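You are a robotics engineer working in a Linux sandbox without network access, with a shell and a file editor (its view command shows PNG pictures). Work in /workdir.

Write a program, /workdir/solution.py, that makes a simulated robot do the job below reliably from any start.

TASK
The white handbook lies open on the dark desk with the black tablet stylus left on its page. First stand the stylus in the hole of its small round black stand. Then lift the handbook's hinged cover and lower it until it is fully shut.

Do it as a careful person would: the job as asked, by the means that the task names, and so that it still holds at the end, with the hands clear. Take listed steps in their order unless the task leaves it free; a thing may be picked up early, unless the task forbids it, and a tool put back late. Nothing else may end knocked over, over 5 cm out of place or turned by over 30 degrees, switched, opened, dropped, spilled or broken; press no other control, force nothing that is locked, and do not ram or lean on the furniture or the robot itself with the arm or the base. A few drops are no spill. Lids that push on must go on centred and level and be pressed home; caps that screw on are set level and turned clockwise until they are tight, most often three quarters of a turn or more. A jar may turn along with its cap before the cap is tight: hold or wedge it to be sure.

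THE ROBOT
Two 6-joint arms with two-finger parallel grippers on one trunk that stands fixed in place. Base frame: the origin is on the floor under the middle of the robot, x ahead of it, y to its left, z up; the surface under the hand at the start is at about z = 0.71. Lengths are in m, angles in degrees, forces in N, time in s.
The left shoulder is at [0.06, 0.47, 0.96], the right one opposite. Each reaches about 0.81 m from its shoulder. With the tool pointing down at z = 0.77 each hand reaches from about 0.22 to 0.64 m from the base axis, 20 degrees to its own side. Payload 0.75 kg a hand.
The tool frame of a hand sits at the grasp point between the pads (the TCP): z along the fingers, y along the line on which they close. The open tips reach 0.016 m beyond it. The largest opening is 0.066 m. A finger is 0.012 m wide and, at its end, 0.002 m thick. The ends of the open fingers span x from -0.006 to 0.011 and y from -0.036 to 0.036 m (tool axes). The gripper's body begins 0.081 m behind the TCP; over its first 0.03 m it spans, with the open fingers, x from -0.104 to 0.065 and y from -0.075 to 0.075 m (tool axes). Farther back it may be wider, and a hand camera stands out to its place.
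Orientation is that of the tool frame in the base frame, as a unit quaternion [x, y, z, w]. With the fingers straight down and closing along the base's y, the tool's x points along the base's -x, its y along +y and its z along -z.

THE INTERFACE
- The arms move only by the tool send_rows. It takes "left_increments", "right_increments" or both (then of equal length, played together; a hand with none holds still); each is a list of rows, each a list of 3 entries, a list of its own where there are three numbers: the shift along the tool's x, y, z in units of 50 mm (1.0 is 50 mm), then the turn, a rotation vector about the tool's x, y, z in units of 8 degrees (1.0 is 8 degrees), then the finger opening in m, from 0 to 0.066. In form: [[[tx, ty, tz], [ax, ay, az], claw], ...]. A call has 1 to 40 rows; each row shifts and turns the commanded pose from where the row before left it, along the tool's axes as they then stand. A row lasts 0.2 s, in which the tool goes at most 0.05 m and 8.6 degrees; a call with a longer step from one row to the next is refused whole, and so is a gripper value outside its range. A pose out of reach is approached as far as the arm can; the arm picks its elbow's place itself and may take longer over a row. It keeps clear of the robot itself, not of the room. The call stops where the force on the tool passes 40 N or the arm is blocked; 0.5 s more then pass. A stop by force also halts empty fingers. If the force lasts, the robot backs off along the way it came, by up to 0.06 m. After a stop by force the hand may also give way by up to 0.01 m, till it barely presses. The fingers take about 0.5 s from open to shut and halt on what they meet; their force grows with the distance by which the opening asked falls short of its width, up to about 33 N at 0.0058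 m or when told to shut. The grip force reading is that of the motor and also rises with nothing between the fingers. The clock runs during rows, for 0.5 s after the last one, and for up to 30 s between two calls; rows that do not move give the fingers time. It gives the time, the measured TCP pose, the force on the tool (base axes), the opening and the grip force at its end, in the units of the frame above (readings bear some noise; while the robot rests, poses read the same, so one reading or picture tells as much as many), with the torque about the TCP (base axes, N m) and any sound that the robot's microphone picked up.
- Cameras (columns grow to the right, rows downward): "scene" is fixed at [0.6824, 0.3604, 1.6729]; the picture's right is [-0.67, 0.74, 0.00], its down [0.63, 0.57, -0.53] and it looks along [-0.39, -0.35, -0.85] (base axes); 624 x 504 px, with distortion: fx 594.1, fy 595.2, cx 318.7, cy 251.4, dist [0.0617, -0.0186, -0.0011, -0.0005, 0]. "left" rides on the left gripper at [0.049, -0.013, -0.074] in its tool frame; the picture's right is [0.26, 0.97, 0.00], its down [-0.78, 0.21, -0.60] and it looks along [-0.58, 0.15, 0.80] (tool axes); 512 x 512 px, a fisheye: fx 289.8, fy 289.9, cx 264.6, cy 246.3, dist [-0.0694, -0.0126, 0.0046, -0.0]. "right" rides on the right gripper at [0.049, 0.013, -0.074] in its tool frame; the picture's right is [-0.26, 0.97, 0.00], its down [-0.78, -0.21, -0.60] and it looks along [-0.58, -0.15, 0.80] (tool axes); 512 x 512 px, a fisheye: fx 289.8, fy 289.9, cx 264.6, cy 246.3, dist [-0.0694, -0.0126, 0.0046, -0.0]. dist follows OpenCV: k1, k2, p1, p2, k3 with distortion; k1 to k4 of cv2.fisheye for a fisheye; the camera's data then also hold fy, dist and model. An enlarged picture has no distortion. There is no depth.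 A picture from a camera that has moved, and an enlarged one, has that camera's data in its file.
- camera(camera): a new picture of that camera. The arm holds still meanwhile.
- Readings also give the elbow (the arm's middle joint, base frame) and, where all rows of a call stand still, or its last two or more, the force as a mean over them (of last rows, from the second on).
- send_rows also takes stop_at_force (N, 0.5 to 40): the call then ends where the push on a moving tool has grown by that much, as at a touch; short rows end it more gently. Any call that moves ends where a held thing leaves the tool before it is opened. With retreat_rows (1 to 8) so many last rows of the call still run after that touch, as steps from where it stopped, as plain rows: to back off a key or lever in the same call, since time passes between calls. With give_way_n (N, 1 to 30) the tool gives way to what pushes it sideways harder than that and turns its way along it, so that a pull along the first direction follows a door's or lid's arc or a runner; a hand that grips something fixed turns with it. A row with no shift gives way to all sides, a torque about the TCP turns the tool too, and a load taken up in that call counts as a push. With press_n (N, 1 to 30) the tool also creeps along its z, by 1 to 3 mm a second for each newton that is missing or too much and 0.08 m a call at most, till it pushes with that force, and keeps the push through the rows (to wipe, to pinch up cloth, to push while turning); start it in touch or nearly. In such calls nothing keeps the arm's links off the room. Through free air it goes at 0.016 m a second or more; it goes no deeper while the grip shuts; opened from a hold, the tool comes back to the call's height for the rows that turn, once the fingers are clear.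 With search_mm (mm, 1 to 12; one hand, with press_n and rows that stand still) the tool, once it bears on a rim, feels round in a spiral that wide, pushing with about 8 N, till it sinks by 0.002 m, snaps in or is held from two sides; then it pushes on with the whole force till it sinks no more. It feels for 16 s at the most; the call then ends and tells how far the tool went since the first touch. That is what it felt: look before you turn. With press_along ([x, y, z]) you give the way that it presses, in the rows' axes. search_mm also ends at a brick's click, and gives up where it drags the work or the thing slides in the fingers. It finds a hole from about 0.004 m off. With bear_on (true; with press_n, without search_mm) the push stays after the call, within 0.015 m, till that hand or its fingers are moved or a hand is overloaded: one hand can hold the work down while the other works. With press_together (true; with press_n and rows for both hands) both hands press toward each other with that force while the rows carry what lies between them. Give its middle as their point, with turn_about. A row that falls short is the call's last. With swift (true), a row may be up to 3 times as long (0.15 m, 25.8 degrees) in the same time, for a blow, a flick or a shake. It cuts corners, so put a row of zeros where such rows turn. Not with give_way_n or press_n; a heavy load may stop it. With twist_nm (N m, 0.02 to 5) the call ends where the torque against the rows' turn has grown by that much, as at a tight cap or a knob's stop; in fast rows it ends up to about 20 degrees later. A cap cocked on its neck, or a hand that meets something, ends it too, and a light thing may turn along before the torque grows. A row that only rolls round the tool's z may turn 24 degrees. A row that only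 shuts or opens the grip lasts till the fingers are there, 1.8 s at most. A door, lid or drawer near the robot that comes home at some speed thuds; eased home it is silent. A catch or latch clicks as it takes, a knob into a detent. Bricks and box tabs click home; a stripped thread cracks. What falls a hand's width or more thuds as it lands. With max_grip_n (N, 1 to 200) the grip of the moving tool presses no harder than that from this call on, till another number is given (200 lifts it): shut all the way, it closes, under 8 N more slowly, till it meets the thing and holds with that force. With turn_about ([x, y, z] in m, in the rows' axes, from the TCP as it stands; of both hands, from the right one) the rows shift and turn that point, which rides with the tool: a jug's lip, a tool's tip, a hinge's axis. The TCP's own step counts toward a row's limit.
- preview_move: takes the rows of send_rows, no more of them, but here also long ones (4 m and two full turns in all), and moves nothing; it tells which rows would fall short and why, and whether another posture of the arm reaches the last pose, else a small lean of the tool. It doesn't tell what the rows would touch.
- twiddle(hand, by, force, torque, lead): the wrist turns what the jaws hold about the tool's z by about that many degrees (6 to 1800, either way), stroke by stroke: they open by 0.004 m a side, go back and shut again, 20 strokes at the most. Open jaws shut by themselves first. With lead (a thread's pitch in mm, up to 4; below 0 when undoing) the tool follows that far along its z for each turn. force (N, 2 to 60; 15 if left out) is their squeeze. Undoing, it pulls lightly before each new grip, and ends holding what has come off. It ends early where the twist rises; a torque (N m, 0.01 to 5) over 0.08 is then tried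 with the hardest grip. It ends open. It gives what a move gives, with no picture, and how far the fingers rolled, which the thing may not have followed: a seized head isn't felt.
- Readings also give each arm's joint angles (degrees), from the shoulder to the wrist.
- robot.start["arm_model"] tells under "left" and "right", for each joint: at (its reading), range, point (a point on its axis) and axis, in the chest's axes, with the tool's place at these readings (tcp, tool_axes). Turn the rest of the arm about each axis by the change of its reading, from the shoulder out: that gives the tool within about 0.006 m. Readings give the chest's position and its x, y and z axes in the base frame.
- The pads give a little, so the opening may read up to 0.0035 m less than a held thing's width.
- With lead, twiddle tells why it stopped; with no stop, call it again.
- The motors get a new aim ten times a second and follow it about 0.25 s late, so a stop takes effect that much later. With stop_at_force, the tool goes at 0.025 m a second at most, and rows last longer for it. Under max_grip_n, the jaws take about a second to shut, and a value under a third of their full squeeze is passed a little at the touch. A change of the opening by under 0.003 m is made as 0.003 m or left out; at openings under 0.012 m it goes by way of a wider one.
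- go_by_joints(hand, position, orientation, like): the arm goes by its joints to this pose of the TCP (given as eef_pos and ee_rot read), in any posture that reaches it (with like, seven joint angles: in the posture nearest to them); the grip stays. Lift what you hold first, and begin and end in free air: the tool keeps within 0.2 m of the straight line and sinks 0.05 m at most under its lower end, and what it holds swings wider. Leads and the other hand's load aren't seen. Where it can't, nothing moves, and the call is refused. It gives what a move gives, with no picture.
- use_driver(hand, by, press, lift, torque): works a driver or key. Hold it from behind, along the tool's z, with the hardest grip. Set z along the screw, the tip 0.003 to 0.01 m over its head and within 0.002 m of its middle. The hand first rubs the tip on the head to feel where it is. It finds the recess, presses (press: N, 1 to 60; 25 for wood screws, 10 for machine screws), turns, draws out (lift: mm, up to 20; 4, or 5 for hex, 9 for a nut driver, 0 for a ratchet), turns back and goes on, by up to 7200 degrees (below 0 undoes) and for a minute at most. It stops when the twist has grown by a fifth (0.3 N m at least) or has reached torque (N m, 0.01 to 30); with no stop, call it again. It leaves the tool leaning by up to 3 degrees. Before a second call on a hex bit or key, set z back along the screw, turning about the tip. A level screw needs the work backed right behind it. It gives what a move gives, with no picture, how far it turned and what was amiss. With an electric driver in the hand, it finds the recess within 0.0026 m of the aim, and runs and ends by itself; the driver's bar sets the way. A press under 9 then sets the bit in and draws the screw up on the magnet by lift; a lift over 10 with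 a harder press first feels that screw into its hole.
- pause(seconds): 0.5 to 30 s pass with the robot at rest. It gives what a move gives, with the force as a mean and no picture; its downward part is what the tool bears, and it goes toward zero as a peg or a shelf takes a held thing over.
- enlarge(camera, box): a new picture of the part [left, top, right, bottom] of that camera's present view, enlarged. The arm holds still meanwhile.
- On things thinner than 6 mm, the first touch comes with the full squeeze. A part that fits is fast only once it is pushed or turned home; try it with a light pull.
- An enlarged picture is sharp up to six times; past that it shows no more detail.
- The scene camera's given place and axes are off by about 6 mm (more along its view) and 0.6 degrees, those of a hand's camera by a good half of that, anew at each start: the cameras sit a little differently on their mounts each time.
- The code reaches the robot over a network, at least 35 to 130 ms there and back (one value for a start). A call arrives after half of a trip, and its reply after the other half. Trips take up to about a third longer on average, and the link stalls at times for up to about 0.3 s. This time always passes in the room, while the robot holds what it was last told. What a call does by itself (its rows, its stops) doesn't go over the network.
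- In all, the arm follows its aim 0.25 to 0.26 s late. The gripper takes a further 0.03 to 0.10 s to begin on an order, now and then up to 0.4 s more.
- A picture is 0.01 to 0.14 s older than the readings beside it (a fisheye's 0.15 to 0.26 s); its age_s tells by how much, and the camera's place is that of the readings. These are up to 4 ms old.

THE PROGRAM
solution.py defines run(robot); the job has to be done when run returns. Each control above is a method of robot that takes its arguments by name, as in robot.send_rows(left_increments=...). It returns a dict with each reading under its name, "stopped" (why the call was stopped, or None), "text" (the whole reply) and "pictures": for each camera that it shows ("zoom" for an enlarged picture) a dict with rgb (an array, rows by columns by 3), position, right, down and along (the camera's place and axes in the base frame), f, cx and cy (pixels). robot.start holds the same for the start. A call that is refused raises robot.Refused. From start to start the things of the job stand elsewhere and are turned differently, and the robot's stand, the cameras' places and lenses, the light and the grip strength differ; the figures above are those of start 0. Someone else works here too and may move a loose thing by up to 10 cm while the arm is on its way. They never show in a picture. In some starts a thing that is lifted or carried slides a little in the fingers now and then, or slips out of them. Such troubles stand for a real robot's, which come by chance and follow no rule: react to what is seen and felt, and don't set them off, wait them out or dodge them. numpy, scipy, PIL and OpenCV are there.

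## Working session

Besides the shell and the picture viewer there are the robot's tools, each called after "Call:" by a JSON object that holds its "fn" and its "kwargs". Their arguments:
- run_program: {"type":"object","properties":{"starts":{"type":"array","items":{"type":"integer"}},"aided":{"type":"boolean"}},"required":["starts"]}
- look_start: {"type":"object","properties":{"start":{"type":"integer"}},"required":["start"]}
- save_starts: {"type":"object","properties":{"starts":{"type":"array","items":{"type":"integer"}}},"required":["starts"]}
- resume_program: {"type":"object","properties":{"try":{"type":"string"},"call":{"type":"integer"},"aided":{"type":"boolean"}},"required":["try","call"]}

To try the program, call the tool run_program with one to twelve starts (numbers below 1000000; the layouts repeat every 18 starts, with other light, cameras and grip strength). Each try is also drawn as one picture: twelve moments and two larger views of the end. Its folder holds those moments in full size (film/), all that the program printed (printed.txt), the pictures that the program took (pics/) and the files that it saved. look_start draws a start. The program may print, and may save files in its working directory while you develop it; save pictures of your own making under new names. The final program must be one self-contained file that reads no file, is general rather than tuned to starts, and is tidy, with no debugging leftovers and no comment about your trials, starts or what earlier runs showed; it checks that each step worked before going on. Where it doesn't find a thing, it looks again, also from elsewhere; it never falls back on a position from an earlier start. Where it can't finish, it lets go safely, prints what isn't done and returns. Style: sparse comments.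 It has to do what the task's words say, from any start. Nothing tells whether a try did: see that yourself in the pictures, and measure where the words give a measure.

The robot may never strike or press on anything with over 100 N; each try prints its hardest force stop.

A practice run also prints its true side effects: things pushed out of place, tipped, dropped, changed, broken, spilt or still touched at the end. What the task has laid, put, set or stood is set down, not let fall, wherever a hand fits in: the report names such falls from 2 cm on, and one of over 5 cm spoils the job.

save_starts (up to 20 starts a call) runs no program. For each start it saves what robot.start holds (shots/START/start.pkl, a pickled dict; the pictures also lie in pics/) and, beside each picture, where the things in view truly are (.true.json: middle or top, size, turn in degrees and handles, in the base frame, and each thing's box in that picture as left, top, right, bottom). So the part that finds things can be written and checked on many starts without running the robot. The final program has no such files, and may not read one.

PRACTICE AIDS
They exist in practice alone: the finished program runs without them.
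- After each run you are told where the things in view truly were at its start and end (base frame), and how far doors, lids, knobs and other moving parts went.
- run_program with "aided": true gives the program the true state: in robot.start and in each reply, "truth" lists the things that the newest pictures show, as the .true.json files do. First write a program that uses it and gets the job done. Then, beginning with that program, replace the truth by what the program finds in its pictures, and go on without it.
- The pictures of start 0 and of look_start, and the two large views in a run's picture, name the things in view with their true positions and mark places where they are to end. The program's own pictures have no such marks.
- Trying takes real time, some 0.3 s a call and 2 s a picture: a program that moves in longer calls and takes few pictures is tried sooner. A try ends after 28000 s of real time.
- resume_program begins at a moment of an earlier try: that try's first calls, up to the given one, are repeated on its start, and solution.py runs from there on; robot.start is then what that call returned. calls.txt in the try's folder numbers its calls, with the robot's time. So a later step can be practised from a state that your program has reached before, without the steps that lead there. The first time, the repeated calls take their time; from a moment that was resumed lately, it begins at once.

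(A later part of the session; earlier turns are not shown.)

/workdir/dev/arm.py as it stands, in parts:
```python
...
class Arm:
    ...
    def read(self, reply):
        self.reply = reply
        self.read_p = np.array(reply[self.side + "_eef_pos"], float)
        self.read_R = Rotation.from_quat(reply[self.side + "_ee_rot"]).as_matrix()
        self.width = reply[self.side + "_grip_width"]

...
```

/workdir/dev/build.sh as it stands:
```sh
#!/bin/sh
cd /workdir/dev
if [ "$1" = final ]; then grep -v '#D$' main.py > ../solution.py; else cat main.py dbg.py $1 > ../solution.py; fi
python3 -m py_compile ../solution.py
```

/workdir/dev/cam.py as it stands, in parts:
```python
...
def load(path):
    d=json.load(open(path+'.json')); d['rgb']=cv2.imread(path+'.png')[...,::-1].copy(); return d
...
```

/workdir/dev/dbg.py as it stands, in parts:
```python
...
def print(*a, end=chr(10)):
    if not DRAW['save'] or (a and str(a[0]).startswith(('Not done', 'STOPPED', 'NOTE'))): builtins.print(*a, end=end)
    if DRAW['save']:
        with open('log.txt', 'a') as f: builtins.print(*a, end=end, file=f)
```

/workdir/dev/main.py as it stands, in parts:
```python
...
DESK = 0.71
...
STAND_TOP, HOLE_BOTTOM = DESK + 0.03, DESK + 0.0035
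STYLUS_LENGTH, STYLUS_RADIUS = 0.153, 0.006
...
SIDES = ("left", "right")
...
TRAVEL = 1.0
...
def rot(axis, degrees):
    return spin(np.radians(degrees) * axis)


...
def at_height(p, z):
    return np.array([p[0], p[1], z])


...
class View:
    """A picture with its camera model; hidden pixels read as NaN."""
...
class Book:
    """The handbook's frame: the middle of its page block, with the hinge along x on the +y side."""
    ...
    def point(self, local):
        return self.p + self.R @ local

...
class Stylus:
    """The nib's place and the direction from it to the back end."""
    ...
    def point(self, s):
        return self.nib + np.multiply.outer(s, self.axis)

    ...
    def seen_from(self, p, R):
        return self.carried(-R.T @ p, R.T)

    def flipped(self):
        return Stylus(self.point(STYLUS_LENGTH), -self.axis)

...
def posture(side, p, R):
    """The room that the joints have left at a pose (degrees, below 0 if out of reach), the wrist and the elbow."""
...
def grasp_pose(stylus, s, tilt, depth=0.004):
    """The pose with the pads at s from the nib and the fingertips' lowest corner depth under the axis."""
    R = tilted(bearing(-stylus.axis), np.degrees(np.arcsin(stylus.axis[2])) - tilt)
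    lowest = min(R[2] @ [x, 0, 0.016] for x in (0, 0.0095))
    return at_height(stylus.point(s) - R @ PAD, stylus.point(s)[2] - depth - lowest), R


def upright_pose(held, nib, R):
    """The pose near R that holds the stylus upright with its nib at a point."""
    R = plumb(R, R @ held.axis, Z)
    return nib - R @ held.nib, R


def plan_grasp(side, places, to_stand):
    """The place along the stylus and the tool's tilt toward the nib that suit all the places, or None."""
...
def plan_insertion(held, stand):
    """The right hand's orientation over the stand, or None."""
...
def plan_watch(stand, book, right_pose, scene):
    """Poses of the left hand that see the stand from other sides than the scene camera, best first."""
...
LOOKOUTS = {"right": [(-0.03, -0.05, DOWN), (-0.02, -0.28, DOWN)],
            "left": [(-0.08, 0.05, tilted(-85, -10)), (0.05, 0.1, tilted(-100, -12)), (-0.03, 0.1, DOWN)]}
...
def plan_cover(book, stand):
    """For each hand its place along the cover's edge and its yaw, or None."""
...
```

```bash
cd /workdir && sed -n 800,1180p dev/main.py; cat dev/dbg.py dev/off.py
```

```text
    sign, roll = (1, -55) if side == "left" else (-1, 48)
    R = book.R @ tilted(yaw, 0, roll)
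    return book.point(HINGE + x * X - radius * rot(X, -angle) @ Y) - R @ (FINGERTIP * [1, sign, 1]), R


def plan_cover(book, stand):
    """For each hand its place along the cover's edge and its yaw, or None."""
    stylus = line(stand, stand + 0.16 * Z)
    options = []
    for x, yaw in grid(steps(0.075, 0.015), steps(30, 10)):
        poses = [bearing_pose(book, "right", x, yaw, *at) for at in [WAIT] + LOWER[::3] + LOWER[-1:]]
        room = min(posture("right", *pose)[0] for pose in poses)
        gap = min(min(clearance("right", *pose, stylus) - 0.012, clearance("right", *pose, PLATFORM)) for pose in poses)
        if room > 2 and gap > 0.003:
            options.append((min(room, 12) / 4 + min(gap, 0.035) * 200 - 10 * abs(x) - abs(yaw) / 40, x, yaw, room, gap))
    for _, x, yaw, room, gap in sorted(options, reverse=True):
        other = gripper_corners(*bearing_pose(book, "right", x, yaw, *WAIT))
        for left_x in sorted(steps(0.075, 0.015), key=abs):
            poses = [bearing_pose(book, "left", left_x, 0, *at) for at in LIFT[::4] + [(75, 0.192)]]
            if (abs(left_x - x) > 0.07 and clearance("left", *poses[-1], other) > 0.025
                    and all(posture("left", *pose)[0] > 5 and clearance("left", *pose, PLATFORM) > 0.025 for pose in poses)):
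                print('   cover plan', round(left_x, 3), round(x, 3), yaw, 'room', round(room), 'gap', round(gap, 3))  #D
                return (left_x, 0), (x, yaw)
    return None


# ---------------------------------------------------------------- the job

class Job:
    def __init__(self, robot):
        link = Link(robot)
        self.scene, self.left, self.right = SceneCamera(link), Arm(link, "left"), Arm(link, "right")
        self.book, self.stand = Book(0.4, 0, 0), None

    def other(self, arm):
        return self.left if arm is self.right else self.right

    def cameras(self, *arms):
        """The scene camera, then the hands' cameras from several places."""
        yield self.scene
        for arm in arms:
            for x, y, R in LOOKOUTS[arm.side]:
                p, other = self.book.point([x, y, TRAVEL]), self.other(arm)
                if posture(arm.side, p, R)[0] > 5 and clearance(arm.side, p, R, gripper_corners(other.p, other.R)) > 0.05:
                    arm.travel(p, R)
                    arm.localise(self.book, 6)
                    yield arm
            arm.park()
        yield self.scene

    def park(self):
        self.left.park()
        self.right.park()

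    def find_book(self):
        for camera in self.cameras(self.right, self.left):
            view = camera.look()
            guess = search_book(view, self.book.p, 0.16)
            x, (seen,) = fit(lambda x: [(view.moved(x), Book(*guess + x[6:]).outline())], np.zeros(9),
                             camera.doubt + [0.05, 0.05, 10], (10, 6, 4, 2, 2), 0.2)
            print('book', (guess + x[6:]) * [1e3, 1e3, 1], seen.reshape(6, -1).sum(1), tell('handbook'))  #D
            if (seen.reshape(6, -1).sum(1) >= 10).sum() >= 3:
                camera.correct(x)
                self.book = Book(*guess + x[6:])
                return
        raise Unfinished("the handbook is not to be seen")

    def find_stand(self):
        for camera in self.cameras(self.left):
            for guess in stand_candidates(camera.look(), self.book):
                stand = fit_stand(camera.zoom(guess + grid(*[[-0.05, 0.05]] * 2, [0, 0.03])), guess, 0.008)
                if stand is not None:
                    self.stand = at_height(stand, DESK)
                    print('stand', self.stand * 1e3, tell('pen stand'))  #D
                    return
        raise Unfinished("the stand is not to be seen")

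    def find_stylus(self):
        for camera in self.cameras(self.right, self.left):
            for guess in stylus_candidates(camera.look(), self.book):
                around = guess.point(np.array([-0.02, STYLUS_LENGTH + 0.02]))[:, None] + grid(*[[-0.015, 0.015]] * 2, [0])
                stylus, seen = fit_lying(camera.zoom(around.reshape(-1, 3)), guess, self.book)
                if seen > 0.55:
                    print('stylus', stylus.middle * 1e3, round(bearing(-stylus.axis)), tell('stylus'))  #D
                    return stylus
        raise Unfinished("the stylus is not to be seen")

    def calibrate(self, arm):
        y = 0.2 if arm is self.left else -0.01
        for dx, dy in ((-0.05, 0), (-0.03, 0.03), (-0.06, -0.025)):
            arm.travel(self.book.point([dx, y + dy, 0.85]), DOWN, 0.9)
            if arm.calibrate():
                break
        arm.localise(self.book, 12)

    def sight(self, arm, guess):
        """Corrects the hand's pose and the lying stylus from close by. None if the stylus is not there."""
        view, book = arm.look(), self.book.outline()
        start = np.r_[np.zeros(6), align_stylus(view, guess, Z, 0.008, 0.014, 4)]
        x, (on_book, seen) = fit(lambda x: [(view.moved(x), book), (view.moved(x), guess.moved(x[6:]).outline(view.moved(x)))],
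                                 start, arm.doubt + lying_sigma(guess, self.book), (10, 7, 5, 3, 2, 2), 0.1)
        print('   sight', x[:3] * 1e3, np.degrees(x[3:6]), x[6:9] * 1e3, np.degrees(x[9:]), on_book.sum(), round(seen.mean(), 2), 'p', arm.p * 1e3, tell('stylus'))  #D
        if seen.mean() < 0.35:
            return None
        arm.correct(x)
        return guess.moved(x[6:])

    def pick(self, arm, stylus, s, tilt):
        """Grips the stylus and lifts it a little. Returns it in the tool frame, or None."""
        p, R = grasp_pose(stylus, s, tilt)
        arm.opening = 0.034
        arm.travel(p + 0.06 * Z, R, 0.89)
        arm.localise(self.book, 6)
        for height, within in ((0.035, 0.004), (0.016, 0.002)):
            stylus = self.sight(arm, stylus) if arm.reach(p + height * Z, R, within, from_above=True) else None
            if stylus is None:
                return None
            p, R = grasp_pose(stylus, s, tilt)
        arm.reach(p + 0.009 * Z, R, 0.0015, from_above=True)
        if not arm.sink(p, R):
            print('   touched', (arm.p - p) * 1e3)  #D
            arm.reach(at_height(p, arm.p[2] + 0.0015), R, 0.001, from_above=True)
        stylus = self.sight(arm, stylus)
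        if stylus is None:
            return None
        miss = grasp_pose(stylus, s, tilt)[0] - arm.p
        print('   miss', miss * 1e3)  #D
        if abs(miss @ arm.R[:, 1]) > 0.007 or miss[2] < -0.003:
            return None
        held = stylus.seen_from(arm.p, arm.R)
        if not arm.grip(0.0):
            arm.grip(0.0)
        if 0.007 < arm.width < 0.014:
            arm.go(arm.p + 0.05 * Z, R, 0.01)
        print('   gripped', arm.width, tell('stylus'))  #D
        if not arm.holds():
            return None
        axis = unit(held.axis * [1, 0, 1])
        return Stylus(held.point(s) * [1, 0, 1] - s * axis, axis)

    def resting_place(self):
        return Stylus(self.book.point([STYLUS_LENGTH / 2, -0.03, PAGE + STYLUS_RADIUS]), self.book.R @ -X)

    def lay(self, arm, place, grasp):
        """Lays the stylus down, if the hand still holds it, and lets go."""
        p, R = grasp_pose(place, *grasp)
        if arm.holds():
            self.other(arm).park()
            arm.travel(p + 0.06 * Z, R, max(arm.p[2], 0.85))
            arm.localise(self.book, 6)
            arm.reach(p + 0.012 * Z, R, 0.003, from_above=True)
            arm.sink(p - 0.008 * Z, R)
        arm.let_go()

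    def fetch(self, stylus):
        """Lays a stylus that is awkward for the right hand on the middle of the page."""
        place = self.resting_place()
        for arm in (self.left, self.right) if stylus.middle[1] > 0 else (self.right, self.left):
            for lying, laid in ((stylus, place), (stylus.flipped(), place.flipped())):
                grasp = plan_grasp(arm.side, [lying, laid], False)
                if grasp is None:
                    continue
                self.other(arm).park()
                if self.pick(arm, lying, *grasp):
                    self.lay(arm, laid, grasp)
                else:
                    arm.let_go()
                return
        raise Unfinished("the stylus is out of reach")

    def watch(self, poses, held, reach, lean):
        """Measures the held stylus against the stand with the scene camera and the left hand's, or gives None."""
        left, right, sightings = self.left, self.right, []
        stations = STATIONS[STATIONS < min(-held.nib @ held.axis - 0.008, 0.055)]
        for i, pose in enumerate([None] + poses):
            if pose is None:
                self.scene.look()
            else:
                if norm(pose[0] - left.p) > 0.04:
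                    left.travel(*pose, min(pose[0][2], left.p[2]))
                left.localise(self.book, 6)
            guess = held.carried(right.p, right.R)
            around = self.stand + grid(*[[-0.05, 0.05]] * 2, [-0.01, guess.point(0.07)[2] - DESK])
            view = centred_on_stand((left if pose else self.scene).zoom(around), self.stand, 0.03)
            if view is None:
                continue
            stylus, seen = fit_upright(view, guess, stations, reach, lean)
            if seen.mean() < 0.45:
                continue
            sighting = (view.p - right.p) @ right.R, stylus.seen_from(right.p, right.R), seen[:, :6].sum() >= 6
            for former in sightings:
                measured = triangulate(held, [former, sighting])
                if measured:
                    poses.insert(0, poses.pop(i - 1))
                    return measured
            sightings.append(sighting)
        return None

    def aim(self, held, R, poses):
        """Brings the nib over the hole. Returns the stylus in the tool frame, or None if that failed."""
        arm = self.right
        for i, height in enumerate((0.036, 0.026, 0.026, 0.026, 0.026)):
            if arm.holds():
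                arm.reach(*upright_pose(held, at_height(self.stand, STAND_TOP + height), R), 0.003, from_above=True)
            former, held = held, self.watch(poses, held, *((0.014, 6) if i else (0.03, 14))) if arm.holds() else None
            if held is None:
                break
            stylus = held.carried(arm.p, arm.R)
            print('aim', (stylus.nib - self.stand) * 1e3, np.degrees(stylus.axis[:2]), 'middle', (stylus.middle - self.stand) * 1e3, tell('stylus', 'pen stand'))  #D
            if (i and norm((arm.R @ (held.nib - former.nib))[:2]) < 0.003
                    and norm((stylus.nib - self.stand)[:2]) < 0.005 and norm(stylus.axis[:2]) < 0.06):
                return held
        return None

    def insert(self, held):
        """Sets the held stylus into the hole. True if its nib went down to the bottom."""
        arm = self.right
        for _ in range(3):
            R = plan_insertion(held, self.stand)
            if R is None:
                return False
            above = upright_pose(held, at_height(self.stand, STAND_TOP + 0.05), R)
            self.left.park()
            arm.travel(*above, above[0][2])
            arm.localise(self.book, 8)
            aimed = self.aim(held, R, plan_watch(self.stand, self.book, above, self.scene.last.p))
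            if not arm.holds():
                return False
            if aimed is None:
                arm.rise(above[0][2] + 0.02)
                self.find_stand()
                continue
            held = aimed
            arm.reach(*upright_pose(held, at_height(self.stand, STAND_TOP + 0.008), R), 0.002, from_above=True)
            arm.sink(*upright_pose(held, at_height(self.stand, HOLE_BOTTOM - 0.008), R))
            print('sunk', (held.carried(arm.p, arm.R).nib - self.stand) * 1e3, arm.width, tell('stylus', 'pen stand'))  #D
            if held.carried(arm.p, arm.R).nib[2] < HOLE_BOTTOM + 0.013 or not arm.holds():
                return True
        return False

    def release(self):
        """Lets go of the standing stylus and draws the fingers back along themselves."""
        arm = self.right
        arm.go(arm.p + 0.006 * Z, arm.R)
        arm.grip(0.05)
        arm.go(arm.p - 0.06 * arm.R[:, 2] + 0.02 * Z, arm.R, 0.01)
        print('released', tell('stylus', 'pen stand'))  #D

    def stands(self):
        """Whether two looks show the stylus upright at the stand."""
        upright, count = Stylus(at_height(self.stand, HOLE_BOTTOM), Z), 0
        for camera in self.cameras(self.left):
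            camera.look()
            view = camera.zoom(self.stand + grid(*[[-0.035, 0.035]] * 2, [0, 0.175]))
            count += fit_upright(view, upright, STATIONS[STATIONS > 0.03], 0.018, 9)[1].mean() > 0.5
            if count == 2:
                return True
        return False

    def stand_stylus(self):
        self.calibrate(self.left)
        self.left.park()
        self.calibrate(self.right)
        for _ in range(6):
            self.park()
            self.find_book()
            self.find_stand()
            stylus = self.find_stylus()
            self.left.park()
            grasp = plan_grasp("right", [stylus], True)
            print('grasp', grasp)  #D
            if grasp is None:
                self.fetch(stylus)
                continue
            held = self.pick(self.right, stylus, *grasp)
            if held is None:
                self.right.let_go()
                continue
            try:
                if self.insert(held):
                    self.release()
            finally:
                if self.right.opening == 0:
                    self.lay(self.right, self.resting_place(), grasp)
            self.park()
            if self.stands():
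                return
        raise Unfinished("the stylus could not be stood")

    def cover_state(self, camera):
        view = camera.look()
        gap = view.pixels(0.006, at_height(self.book.p, PAGE))
        cover, spine = view.score(self.book.cover(), gap, 0.4), view.score(self.book.spine(), gap, 0.4)
        page = view.score(self.book.page().reshape(3, -1, 3, 3), gap, 0.4)
        print('cover', round(cover, 2), round(spine, 2), page * 10, tell('handbook cover'))  #D
        return "open" if cover > 0.5 else "shut" if spine > 0.5 and page.min() > 0.4 else "unclear"

    def swing_cover(self):
        """The left hand lifts the cover over the upright, the right one takes it and eases it down."""
        left, right, book = self.left, self.right, self.book
        plan = plan_cover(book, self.stand)
        if plan is None:
            raise Unfinished("there is no room to shut the cover")
        places = dict(zip((left, right), plan))

        def pose(arm, angle, radius=0.197):
            return bearing_pose(book, arm.side, *places[arm], angle, radius)

        def learn(arm, p, R):
            arm.localise(book, 8)
            arm.reach(p, R, 0.004, 0.02)
            arm.localise(book, 2)
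            return arm.error

        # The open book is the only landmark, so the errors at both ends of each way are taken beforehand.
        left.opening = right.opening = OPEN
        left.travel(*pose(left, 115))
        left_high = learn(left, *pose(left, 115))
        p, R = pose(left, *LIFT[0])
        outside = p - 0.06 * R[:, 2]
        left.travel(outside + 0.06 * Z, R)
        left_low = learn(left, outside, R)
        right.travel(*pose(right, 25))
        right_low = learn(right, *pose(right, 10))
        right.follow([pose(right, 30), pose(right, 55), pose(right, *WAIT)])
        right_high = learn(right, *pose(right, *WAIT))
        if not left.localise(book, 2) or norm(left.error[:3] - left_low[:3]) > 0.008:
            return
        if not all(left.reach(p - back * R[:, 2], R, 0.004, 0.008) for back in (0.04, 0.02, 0)):
            return
        for angle, radius in LIFT[1:]:
            left.error = left_high + (left_low - left_high) * np.interp(angle, [115, 178], [0, 1])
            left.reach(*pose(left, angle, radius), 0.006, 0.008)
            print('lift', angle, (pose(left, angle, radius)[0] - left.p) * 1e3, tell('handbook cover'))  #D
        if self.cover_state(self.scene) == "open":
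            return
        for arm, angle in ((left, 83), (left, 78), (right, 67), (left, 73)):
            arm.reach(*pose(arm, angle), 0.004, 0.005)
            print('over', arm.side, angle, tell('handbook cover'))  #D
        left.go(*pose(left, 105, 0.24))
        for angle, radius in LOWER:
            right.error = right_low + (right_high - right_low) * np.interp(angle, [10, WAIT[0]], [0, 1])
            right.reach(*pose(right, angle, radius), *((0.006, 0.008) if angle > 8 else (0.002, 0.003)))
            print('lower', angle, (pose(right, angle, radius)[0] - right.p) * 1e3, tell('handbook cover'))  #D

    def shut_cover(self):
        for attempt in range(4):
            self.park()
            state = "unclear"
            for camera in self.cameras(self.left):
                state = self.cover_state(camera)
                if state != "unclear":
                    break
            if state == "shut":
                return
            if attempt < 3:
                self.find_book()
                self.swing_cover()
        raise Unfinished("the cover is not shut")


def run(robot):
    job = Job(robot)
    undone = "the stylus is not in its stand and the handbook is not shut"
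    try:
        job.find_book()
        job.stand_stylus()
        undone = "the handbook is not shut"
        job.shut_cover()
        undone = "the stylus is not in its stand"
        if not job.stands():
            raise Unfinished("it was not seen there at the end")
    except (Unfinished, robot.Refused) as trouble:
        print(f"Not done: {undone} ({trouble}).")
    job.park()


np.set_printoptions(suppress=True, linewidth=220, precision=1, legacy='1.25')
DRAW = {'on': True, 'n': 0, 'ims': [], 'save': True, 'truth': {}}
def draw(pairs, seen):
    if not DRAW['on']: return
    groups = {}
    for (v, o), ok in zip(pairs, seen):
        im = groups.setdefault(id(v.rgb), (255 * (v.rgb[..., ::-1] / 255.) ** 0.65).astype(np.uint8).copy())
        for i, u in enumerate(v.project(o[:, 0])):
            if np.abs(u).max() < 2000: cv2.circle(im, tuple(np.round(u * 16).astype(int).tolist()), 20, (0, 220, 0) if ok[i] else (0, 0, 255), -1, cv2.LINE_AA, 4)
    for im in groups.values():
        DRAW['n'] += 1
        if DRAW['save']: cv2.imwrite('fit%03d.jpg' % DRAW['n'], im)
        else: DRAW['ims'].append(im)
    if DRAW['save']: print('[%d]' % DRAW['n'], end='')
def heard(reply, old, args):
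    for side in ('left', 'right'):
        k = side + '_eef_pos'
        if k not in reply: pass
        elif side + '_increments' not in args and norm(np.subtract(reply[k], old[k])) > 0.003: print('   drift', side, np.subtract(reply[k], old[k]) * 1e3, reply['time'])
    if reply.get('stopped'): print('STOPPED', reply['time'], reply['stopped'])
    for k, v in reply.items():
        if any(w in k for w in ('sound', 'hear', 'short', 'micro')): print('NOTE', reply['time'], k, str(v)[:200])
    if 'truth' in reply: DRAW['truth'] = {t['name']: t for t in reply['truth']}
    DRAW['time'] = reply.get('time', DRAW.get('time'))
def tell(*names):
    T = DRAW['truth']
    return 't=%s ' % DRAW.get('time') + ' '.join('%s %s' % (n, [T[n].get(k) for k in ('centre', 'yaw', 'tilt', 'now') if k in T[n]]) for n in names if n in T)

import builtins
LOG = []
def print(*a, end=chr(10)):
    if not DRAW['save'] or (a and str(a[0]).startswith(('Not done', 'STOPPED', 'NOTE'))): builtins.print(*a, end=end)
    if DRAW['save']:
        with open('log.txt', 'a') as f: builtins.print(*a, end=end, file=f)
import sys; sys.path.insert(0,'/workdir/dev')
from cam import load
exec(open('/workdir/dev/main.py').read()+open('/workdir/dev/dbg.py').read()); DRAW['save']=False
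import json
def fake_arm(side,path,mount,err,width=0.066):
    pic=load(path); v=View(pic)
    s=1 if side=='left' else -1
    v0=View(load('/workdir/start0/pics/000_'+side))
    p0={'left':[0.3219,0.1486,1.0452],'right':[0.315,-0.1612,1.0823]}[side]; q0={'left':[0.001,1,0.005,-0.003],'right':[-0.001,1,-0.003,-0.004]}[side]
    R0=Rotation.from_quat(q0).as_matrix(); tp=R0.T@(v0.p-p0); tR=R0.T@v0.R
    a=Arm.__new__(Arm); a.side=side; a.read_R=v.R@tR.T; a.read_p=v.p-a.read_R@tp; a.width=width
    a.mount=np.r_[np.array(mount)/1e3,0,0,0]; a.error=np.r_[np.array(err[:3])/1e3,np.radians(err[3:])]
    a.picture=lambda:pic
    return a
def show(ims,cols=3,path='/tmp/m.png',size=None):
    ims=[cv2.resize(i,(size or ims[0].shape[1],size or ims[0].shape[0])) for i in ims]
    while len(ims)%cols: ims.append(0*ims[0])
    cv2.imwrite(path,np.vstack([np.hstack(ims[i:i+cols]) for i in range(0,len(ims),cols)]))
```

```bash
cd /workdir && sh dev/build.sh && ls shots | head -30 && ls shots/0 shots/0/pics 2>/dev/null && cat shots/0/pics/*scene*.true.json | head -c 2500; ls dev; cat dev/t17.py | head -50
```

```text
0
1
10
11
12
13
14
15
16
17
2
3
4
5
6
7
8
9
shots/0:
pics
start.pkl

shots/0/pics:
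000_left.json
000_left.png
000_left.true.json
000_right.json
000_right.png
000_right.true.json
000_scene.json
000_scene.png
000_scene.true.json
{"time_s": 0.0, "things": [{"name": "stylus", "centre": [0.344, -0.038, 0.73], "size": [0.012, 0.011, 0.153], "yaw": -90.0, "tilt": 91, "foot_top_z": [0.723, 0.736], "box": [250, 256, 310, 312]}, {"name": "pen stand", "centre": [0.491, -0.262, 0.723], "size": [0.042, 0.042, 0.027], "yaw": -70.0, "tilt": 0, "foot_top_z": [0.71, 0.737], "box": [123, 251, 150, 280]}, {"name": "handbook cover", "centre": [0.39, 0.219, 0.744], "handles": [[0.39, 0.322, 0.763]], "moves": "turns", "axis": [-1.0, 0.0, 0.0], "pivot": [0.39, 0.11, 0.725], "now": 170.0, "shut_open": [0.0, 170.0], "box": [283, 315, 469, 488]}, {"name": "handbook", "centre": [0.39, 0.0, 0.717], "size": [0.22, 0.2, 0.014], "yaw": -90.0, "tilt": 0, "foot_top_z": [0.71, 0.724], "box": [194, 246, 360, 401]}, {"name": "felt cleaning block", "centre": [0.56, 0.2, 0.726], "size": [0.07, 0.045, 0.032], "yaw": -78.0, "tilt": 0, "foot_top_z": [0.71, 0.742], "box": [267, 444, 320, 497]}, {"name": "low d piano key", "centre": [0.575, -0.145, 0.734], "handles": [[0.556, -0.148, 0.738]], "moves": "turns", "axis": [0.14, -0.99, 0.0], "pivot": [0.631, -0.137, 0.734], "now": -0.0, "shut_open": [0.0, 4.0], "box": [117, 316, 158, 359]}, {"name": "low c piano key", "centre": [0.576, -0.122, 0.734], "handles": [[0.553, -0.126, 0.738]], "moves": "turns", "axis": [0.14, -0.99, 0.0], "pivot": [0.627, -0.116, 0.734], "now": -0.0, "shut_open": [0.0, 4.0], "box": [127, 322, 168, 367]}, {"name": "low e piano key", "centre": [0.583, -0.167, 0.734], "handles": [[0.559, -0.169, 0.738]], "moves": "turns", "axis": [0.14, -0.99, 0.0], "pivot": [0.634, -0.158, 0.734], "now": -0.0, "shut_open": [0.0, 4.0], "box":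 [106, 310, 149, 351]}, {"name": "low f piano key", "centre": [0.585, -0.185, 0.734], "handles": [[0.562, -0.19, 0.738]], "moves": "turns", "axis": [0.14, -0.99, 0.0], "pivot": [0.637, -0.179, 0.734], "now": -0.0, "shut_open": [0.0, 4.0], "box": [99, 304, 140, 347]}, {"name": "low g piano key", "centre": [0.584, -0.208, 0.734], "handles": [[0.566, -0.211, 0.738]], "moves": "turns", "axis": [0.14, -0.99, 0.0], "pivot": [0.64, -0.2, 0.734], "now": -0.0, "shut_open": [0.0, 4.0], "box": [89, 298, 131, 339]}, {"name": "low c sharp piano key", "centre": [0.598, -0.131, 0.739], "handles": [[0.584, -0.133, 0.745]], "moves": "turns", "axis": [0.14, -0.99, 0.0], "pivot": [0.629, -0.126, 0.734], "now": -0.0, "shut_open": [0.0, 4.0], "box": [122, 335, 146, 362]}, {"name": "low a piano key", "centre": [0.587, -0.23, 0.734], "handles": [[0.569arm.py
build.sh
cam.py
core.py
dbg.py
e1.py
e2.py
e3.py
e4.py
e5.py
e6.py
e7.py
ed.py
kin.py
lib0.py
list.py
m.png
m2.png
m_left_0.png
m_left_1.png
m_left_2.png
m_right_0.png
m_right_1.png
m_right_2.png
m_scene_0.png
m_scene_1.png
m_scene_2.png
main.py
main_v1.py
mont.py
off.py
r_cover.py
r_low.py
shapes.py
t1.py
t10.py
t11.py
t12.py
t13.py
t14.py
t15.py
t16.py
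t17.py
t2.py
t3.py
t4.py
t5.py
t6.py
t7.py
t8.py
t9.py
exec(open('/workdir/dev/off.py').read())
import glob
def model(view,c,q):
    around=np.linspace(0,2*np.pi,24,endpoint=False); front=np.radians(bearing(view.p-c))+np.linspace(-1.5,1.5,16)
    return shifted(np.concatenate([circle(0.006+q[0],STAND_TOP-0.0064+q[1],1,around),circle(0.0194+q[2],STAND_TOP+q[3],1,around),circle(0.021,STAND_TOP,-1,around),circle(0.0212+q[4],DESK+q[5],1,front)]),c-DESK*Z)
res=[]
for run,stand in (('015_start15',[0.389,-0.239]),('015_start16',[0.431,-0.332]),('015_start7',[0.241,-0.258]),('015_start8',[0.428,-0.183])):
    stand=np.r_[stand,DESK]; n=0
    for f in sorted(glob.glob(f'/workdir/runs/{run}/pics/*_zoom.png'))[:14]:
        v=View(load(f[:-4]))
        uv=v.project(stand)
        if not (50<uv[0]<480 and 50<uv[1]<460): continue
        DRAW['on']=False
        import io,contextlib
        with contextlib.redirect_stdout(io.StringIO()): v=centred_on_stand(v,stand,0.04)
        if v is None: continue
        DRAW['on']=True
        x,(seen,)=fit(lambda x:[(v,model(v,stand+x[:3],x[3:]))],np.zeros(9),[0.005,0.005,0.005,0.001,0.002,0.001,0.0001,0.002,0.002],(6,5,4,3,2,2),0.08)
        el=np.degrees(np.arcsin(unit(v.p-stand)[2]))
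        print(run,f[-12:],'el %.0f'%el,'px/mm %.1f'%v.pixels(0.001,stand),x[3:]*1e3,seen[:24].sum(),seen[24:48].sum(),seen[48:72].sum(),seen[72:].sum())
        c=v.project(stand+0.015*Z).astype(int); r=int(v.pixels(0.035,stand)); im=cv2.copyMakeBorder(DRAW['ims'][-1],200,200,200,200,0)
        res.append(im[c[1]+200-r:c[1]+200+r,c[0]+200-r:c[0]+200+r]); n+=1
        if n==4: break
show(res[:12],4,size=400)
```

```bash
cd /workdir && cat > dev/t18.py <<'EOF'
exec(open('/workdir/dev/off.py').read())
import time
for n in range(18):
    T={t['name']:t for t in json.load(open(f'/workdir/shots/{n}/pics/000_scene.true.json'))['things']}
    b=T['handbook']; book=Book(b['centre'][0],b['centre'][1],b['yaw']+90)
    stand=at_height(T['pen stand']['centre'],DESK)
    s=T['stylus']
    ax=-rot(Z,s['yaw'])@X
    sty=Stylus(np.array(s['centre'])-STYLUS_LENGTH/2*ax,ax)
    t0=time.time()
    print(n,'book',book.pose*[1e3,1e3,1],'stand',stand*1e3,'stylus',sty.middle*1e3,s['yaw'])
    plan=plan_cover(book,stand)
    g=plan_grasp('right',[sty],True)
    print('   grasp',g, 'flipped', plan_grasp('right',[sty.flipped()],True))
    if g:
        p,R=grasp_pose(sty,*g); held=sty.seen_from(p,R)
        R=plan_insertion(held,stand)
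        if R is None: print('   NO INSERTION'); continue
        above=upright_pose(held,at_height(stand,STAND_TOP+0.05),R)
        scene=View(load(f'/workdir/shots/{n}/pics/000_scene')).p
        w=plan_watch(stand,book,above,scene)
        print('   watch',len(w),[np.round(p*1e3) for p,_ in w])
    print('   lookouts',{side:[round(posture(side,book.point([x,y,TRAVEL]),R)[0]) for x,y,R in LOOKOUTS[side]] for side in SIDES}, round(time.time()-t0,1))
EOF
python3 dev/t18.py
```

```text
0 book [390.   0.   0.] stand [ 491. -262.  710.] stylus [344. -38. 730.] -90.0
   cover plan 0.03 -0.06 0.0 room 28 gap 0.043
   grasp (0.115, 10.0) flipped (0.07500000000000001, 35.0)
   watch 4 [array([ 320.,    0., 1020.]), array([320.,   0., 900.]), array([ 390.,  100., 1020.]), array([530., 100., 960.])]
   lookouts {'left': [50, 33, 38], 'right': [28, 47]} 0.6
1 book [440.  50.   0.] stand [ 307. -194.  710.] stylus [394.  12. 730.] -90.0
   cover plan 0.075 -0.015 0.0 room 20 gap 0.057
   grasp None flipped (0.07500000000000001, 35.0)
   lookouts {'left': [50, 28, 38], 'right': [-10, 43]} 0.5
2 book [390.   0.   0.] stand [ 490. -245.  710.] stylus [344. -37. 730.] -90.0
   cover plan 0.03 -0.06 0.0 room 28 gap 0.039
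   grasp (0.115, 10.0) flipped (0.07500000000000001, 35.0)
   watch 4 [array([ 320.,    0., 1020.]), array([ 460.,  100., 1020.]), array([250., -40., 960.]), array([390.,   0., 900.])]
   lookouts {'left': [50, 33, 38], 'right': [28, 47]} 0.6
3 book [340.   0.   0.] stand [ 371. -263.  710.] stylus [294. -38. 730.] -90.0
   cover plan -0.015 0.075 20.0 room 21 gap 0.031
   grasp (0.07500000000000001, 25.0) flipped (0.07500000000000001, 35.0)
   watch 4 [array([ 270.,  -40., 1020.]), array([ 340.,   50., 1020.]), array([200., -40., 960.]), array([410., -40., 900.])]
   lookouts {'left': [52, 46, 41], 'right': [36, 48]} 0.5
4 book [390.  50.   0.] stand [ 435. -194.  710.] stylus [344.  13. 730.] -90.0
   cover plan 0.015 -0.075 -20.0 room 5 gap 0.031
   grasp None flipped (0.07500000000000001, 35.0)
   lookouts {'left': [53, 44, 42], 'right': [-10, 46]} 0.4
5 book [390.   0.   0.] stand [ 466. -202.  710.] stylus [344. -38. 730.] -90.0
   cover plan 0.015 -0.075 -10.0 room 16 gap 0.041
   grasp (0.115, 10.0) flipped (0.07500000000000001, 35.0)
   watch 4 [array([ 320.,    0., 1020.]), array([ 460.,  100., 1020.]), array([250., -40., 960.]), array([390.,   0., 900.])]
   lookouts {'left': [50, 33, 38], 'right': [28, 47]} 0.5
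6 book [390.   0.   0.] stand [ 398. -293.  710.] stylus [344. -38. 730.] -90.0
   cover plan -0.045 0.045 20.0 room 13 gap 0.04
   grasp (0.115, 10.0) flipped (0.07500000000000001, 35.0)
   watch 4 [array([ 250.,  -40., 1020.]), array([ 390.,   50., 1020.]), array([320., -40., 900.]), array([460.,   0., 900.])]
   lookouts {'left': [50, 33, 38], 'right': [28, 47]} 0.5
7 book [340.   0.   0.] stand [ 241. -258.  710.] stylus [294. -38. 730.] -90.0
   cover plan -0.075 0.015 0.0 room 30 gap 0.062
   grasp (0.07500000000000001, 25.0) flipped (0.07500000000000001, 35.0)
   watch 4 [array([ 200.,  -40., 1020.]), array([270., -40., 960.]), array([ 410.,   50., 1020.]), array([200., -40., 900.])]
   lookouts {'left': [52, 46, 41], 'right': [36, 48]} 0.6
8 book [390.   0.   0.] stand [ 428. -183.  710.] stylus [344. -37. 730.] -90.0
   cover plan 0.015 -0.075 -20.0 room 6 gap 0.017
   grasp (0.115, 10.0) flipped (0.07500000000000001, 35.0)
   watch 4 [array([320., -40., 960.]), array([390.,   0., 960.]), array([460.,  50., 960.]), array([320.,   0., 900.])]
   lookouts {'left': [50, 33, 38], 'right': [28, 47]} 0.5
9 book [340.   0.   0.] stand [ 243. -171.  710.] stylus [294. -38. 730.] -90.0
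   cover plan -0.075 0.015 0.0 room 30 gap 0.04
   grasp (0.07500000000000001, 25.0) flipped (0.07500000000000001, 35.0)
   watch 4 [array([270., -40., 960.]), array([200., -40., 960.]), array([340.,   0., 960.]), array([270.,   0., 900.])]
   lookouts {'left': [52, 46, 41], 'right': [36, 48]} 0.5
10 book [340.  50.   0.] stand [ 416. -138.  710.] stylus [294.  13. 730.] -90.0
   cover plan 0.015 -0.075 0.0 room 19 gap 0.027
   grasp None flipped (0.07500000000000001, 35.0)
   lookouts {'left': [55, 49, 45], 'right': [19, 48]} 0.4
11 book [390.   0.   0.] stand [ 489. -175.  710.] stylus [344. -38. 730.] -90.0
   cover plan 0.03 -0.06 0.0 room 28 gap 0.038
   grasp (0.115, 10.0) flipped (0.07500000000000001, 35.0)
   watch 4 [array([ 320.,    0., 1020.]), array([390.,  50., 960.]), array([250., -40., 960.]), array([320.,   0., 900.])]
   lookouts {'left': [50, 33, 38], 'right': [28, 47]} 0.5
12 book [390.   0.   0.] stand [ 458. -342.  710.] stylus [344. -38. 730.] -90.0
   cover plan 0.075 -0.015 0.0 room 30 gap 0.04
   grasp (0.115, 10.0) flipped (0.07500000000000001, 35.0)
   watch 4 [array([ 320.,  -40., 1020.]), array([320., -40., 900.]), array([ 390.,  100., 1020.]), array([530., 100., 960.])]
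   lookouts {'left': [50, 33, 38], 'right': [28, 47]} 0.6
13 book [390.  50.   0.] stand [ 293. -149.  710.] stylus [344.  13. 730.] -90.0
   cover plan -0.075 0.015 0.0 room 24 gap 0.04
   grasp None flipped (0.07500000000000001, 35.0)
   lookouts {'left': [53, 44, 42], 'right': [-10, 46]} 0.5
14 book [390.   0.   0.] stand [ 387. -250.  710.] stylus [344. -38. 730.] -90.0
   cover plan -0.015 0.075 0.0 room 22 gap 0.035
   grasp (0.115, 10.0) flipped (0.07500000000000001, 35.0)
   watch 4 [array([ 250.,  -40., 1020.]), array([ 390.,   50., 1020.]), array([320., -40., 900.]), array([460.,   0., 900.])]
   lookouts {'left': [50, 33, 38], 'right': [28, 47]} 0.5
15 book [340. -50.   0.] stand [ 389. -239.  710.] stylus [294. -87. 730.] -90.0
   cover plan 0.015 -0.075 -10.0 room 13 gap 0.014
   grasp (0.07500000000000001, 30.0) flipped (0.07500000000000001, 35.0)
   watch 4 [array([340., -50., 960.]), array([ 200.,  -50., 1020.]), array([ 410.,   50., 1020.]), array([270., -50., 900.])]
   lookouts {'left': [45, 33, 36], 'right': [41, 49]} 0.5
16 book [390.   0.   0.] stand [ 431. -332.  710.] stylus [344. -38. 730.] -90.0
   cover plan 0.075 -0.015 -10.0 room 22 gap 0.04
   grasp (0.115, 10.0) flipped (0.07500000000000001, 35.0)
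   watch 4 [array([ 320.,  -40., 1020.]), array([390.,   0., 960.]), array([250.,  50., 960.]), array([530., 100., 960.])]
   lookouts {'left': [50, 33, 38], 'right': [28, 47]} 0.6
17 book [390.  50.   0.] stand [ 381. -272.  710.] stylus [344.  13. 730.] -90.0
   cover plan 0.015 -0.075 -10.0 room 15 gap 0.047
   grasp None flipped (0.07500000000000001, 35.0)
   lookouts {'left': [53, 44, 42], 'right': [-10, 46]} 0.5
```

```bash
cd /workdir && grep -h "^grasp\|^stylus" runs/015_start*/printed.txt runs/015_start*/log.txt 2>/dev/null | head; sed -i 's/ax=-rot/ax=rot/' dev/t18.py && python3 dev/t18.py | grep -v "cover plan\|lookouts"
```

```text
stylus [296.6 -81.7 729.5] 0 t=20.1 stylus [[0.294, -0.087, 0.73], -90.0, 91]
grasp (0.055, 35.0)
stylus [339.4 -72.3 729.5] 0 t=188.4 stylus [[0.337, -0.078, 0.73], -90.0, 91]
grasp (0.07500000000000001, 35.0)
stylus [352.2 -40.5 729.5] 0 t=18.6 stylus [[0.344, -0.038, 0.73], -90.0, 91]
grasp (0.07500000000000001, 35.0)
stylus [392.8 -33.1 729.5] -1 t=134.7 stylus [[0.385, -0.03, 0.73], -90.0, 91]
grasp (0.07500000000000001, 35.0)
stylus [391.5 -34.5 729.5] 0 t=250.9 stylus [[0.384, -0.031, 0.73], -90.0, 91]
grasp (0.07500000000000001, 35.0)
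0 book [390.   0.   0.] stand [ 491. -262.  710.] stylus [344. -38. 730.] -90.0
   grasp (0.07500000000000001, 35.0) flipped (0.115, 10.0)
   watch 4 [array([ 320.,    0., 1020.]), array([320.,   0., 900.]), array([ 390.,  100., 1020.]), array([530., 100., 960.])]
1 book [440.  50.   0.] stand [ 307. -194.  710.] stylus [394.  12. 730.] -90.0
   grasp (0.07500000000000001, 35.0) flipped None
   watch 4 [array([ 300.,   10., 1020.]), array([300.,  10., 900.]), array([370.,  10., 960.]), array([370., 100., 900.])]
2 book [390.   0.   0.] stand [ 490. -245.  710.] stylus [344. -37. 730.] -90.0
   grasp (0.07500000000000001, 35.0) flipped (0.115, 10.0)
   watch 4 [array([ 320.,    0., 1020.]), array([ 460.,  100., 1020.]), array([250., -40., 960.]), array([390.,   0., 900.])]
3 book [340.   0.   0.] stand [ 371. -263.  710.] stylus [294. -38. 730.] -90.0
   grasp (0.07500000000000001, 35.0) flipped (0.07500000000000001, 25.0)
   watch 4 [array([ 270.,  -40., 1020.]), array([ 340.,   50., 1020.]), array([200., -40., 960.]), array([410., -40., 900.])]
4 book [390.  50.   0.] stand [ 435. -194.  710.] stylus [344.  13. 730.] -90.0
   grasp (0.07500000000000001, 35.0) flipped None
   watch 4 [array([ 320.,   10., 1020.]), array([ 460.,  100., 1020.]), array([250.,  10., 960.]), array([390.,  10., 900.])]
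5 book [390.   0.   0.] stand [ 466. -202.  710.] stylus [344. -38. 730.] -90.0
   grasp (0.07500000000000001, 35.0) flipped (0.115, 10.0)
   watch 4 [array([ 320.,    0., 1020.]), array([ 460.,  100., 1020.]), array([250., -40., 960.]), array([390.,   0., 900.])]
6 book [390.   0.   0.] stand [ 398. -293.  710.] stylus [344. -38. 730.] -90.0
   grasp (0.07500000000000001, 35.0) flipped (0.115, 10.0)
   watch 4 [array([ 250.,  -40., 1020.]), array([ 390.,   50., 1020.]), array([320., -40., 900.]), array([460.,   0., 900.])]
7 book [340.   0.   0.] stand [ 241. -258.  710.] stylus [294. -38. 730.] -90.0
   grasp (0.07500000000000001, 35.0) flipped (0.07500000000000001, 25.0)
   watch 4 [array([ 200.,  -40., 1020.]), array([270., -40., 960.]), array([ 410.,   50., 1020.]), array([200., -40., 900.])]
8 book [390.   0.   0.] stand [ 428. -183.  710.] stylus [344. -37. 730.] -90.0
   grasp (0.07500000000000001, 35.0) flipped (0.115, 10.0)
   watch 4 [array([320., -40., 960.]), array([390.,   0., 960.]), array([460.,  50., 960.]), array([320.,   0., 900.])]
9 book [340.   0.   0.] stand [ 243. -171.  710.] stylus [294. -38. 730.] -90.0
   grasp (0.07500000000000001, 35.0) flipped (0.07500000000000001, 25.0)
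   watch 4 [array([200., -40., 960.]), array([270.,   0., 960.]), array([340.,   0., 960.]), array([200.,   0., 900.])]
10 book [340.  50.   0.] stand [ 416. -138.  710.] stylus [294.  13. 730.] -90.0
   grasp (0.07500000000000001, 35.0) flipped None
   watch 4 [array([340.,  10., 960.]), array([410.,  50., 960.]), array([ 200.,   10., 1020.]), array([340.,  50., 900.])]
11 book [390.   0.   0.] stand [ 489. -175.  710.] stylus [344. -38. 730.] -90.0
   grasp (0.07500000000000001, 35.0) flipped (0.115, 10.0)
   watch 4 [array([ 320.,    0., 1020.]), array([390.,  50., 960.]), array([250., -40., 960.]), array([320.,   0., 900.])]
12 book [390.   0.   0.] stand [ 458. -342.  710.] stylus [344. -38. 730.] -90.0
   grasp (0.07500000000000001, 35.0) flipped (0.115, 10.0)
   watch 4 [array([ 320.,  -40., 1020.]), array([320., -40., 900.]), array([ 390.,  100., 1020.]), array([530., 100., 960.])]
13 book [390.  50.   0.] stand [ 293. -149.  710.] stylus [344.  13. 730.] -90.0
   grasp (0.07500000000000001, 35.0) flipped None
   watch 4 [array([320.,  10., 960.]), array([250.,  10., 960.]), array([390.,  10., 960.]), array([320.,  50., 900.])]
14 book [390.   0.   0.] stand [ 387. -250.  710.] stylus [344. -38. 730.] -90.0
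   grasp (0.07500000000000001, 35.0) flipped (0.115, 10.0)
   watch 4 [array([ 250.,  -40., 1020.]), array([ 390.,   50., 1020.]), array([320., -40., 900.]), array([460.,   0., 900.])]
15 book [340. -50.   0.] stand [ 389. -239.  710.] stylus [294. -87. 730.] -90.0
   grasp (0.07500000000000001, 35.0) flipped (0.07500000000000001, 30.0)
   watch 4 [array([340., -50., 960.]), array([ 200.,  -50., 1020.]), array([ 410.,   50., 1020.]), array([270., -50., 900.])]
16 book [390.   0.   0.] stand [ 431. -332.  710.] stylus [344. -38. 730.] -90.0
   grasp (0.07500000000000001, 35.0) flipped (0.115, 10.0)
   watch 4 [array([ 320.,  -40., 1020.]), array([390.,   0., 960.]), array([250.,  50., 960.]), array([530., 100., 960.])]
17 book [390.  50.   0.] stand [ 381. -272.  710.] stylus [344.  13. 730.] -90.0
   grasp (0.07500000000000001, 35.0) flipped None
   watch 4 [array([ 320.,   10., 1020.]), array([ 460.,  100., 1020.]), array([320.,  10., 900.]), array([530., 100., 900.])]
```

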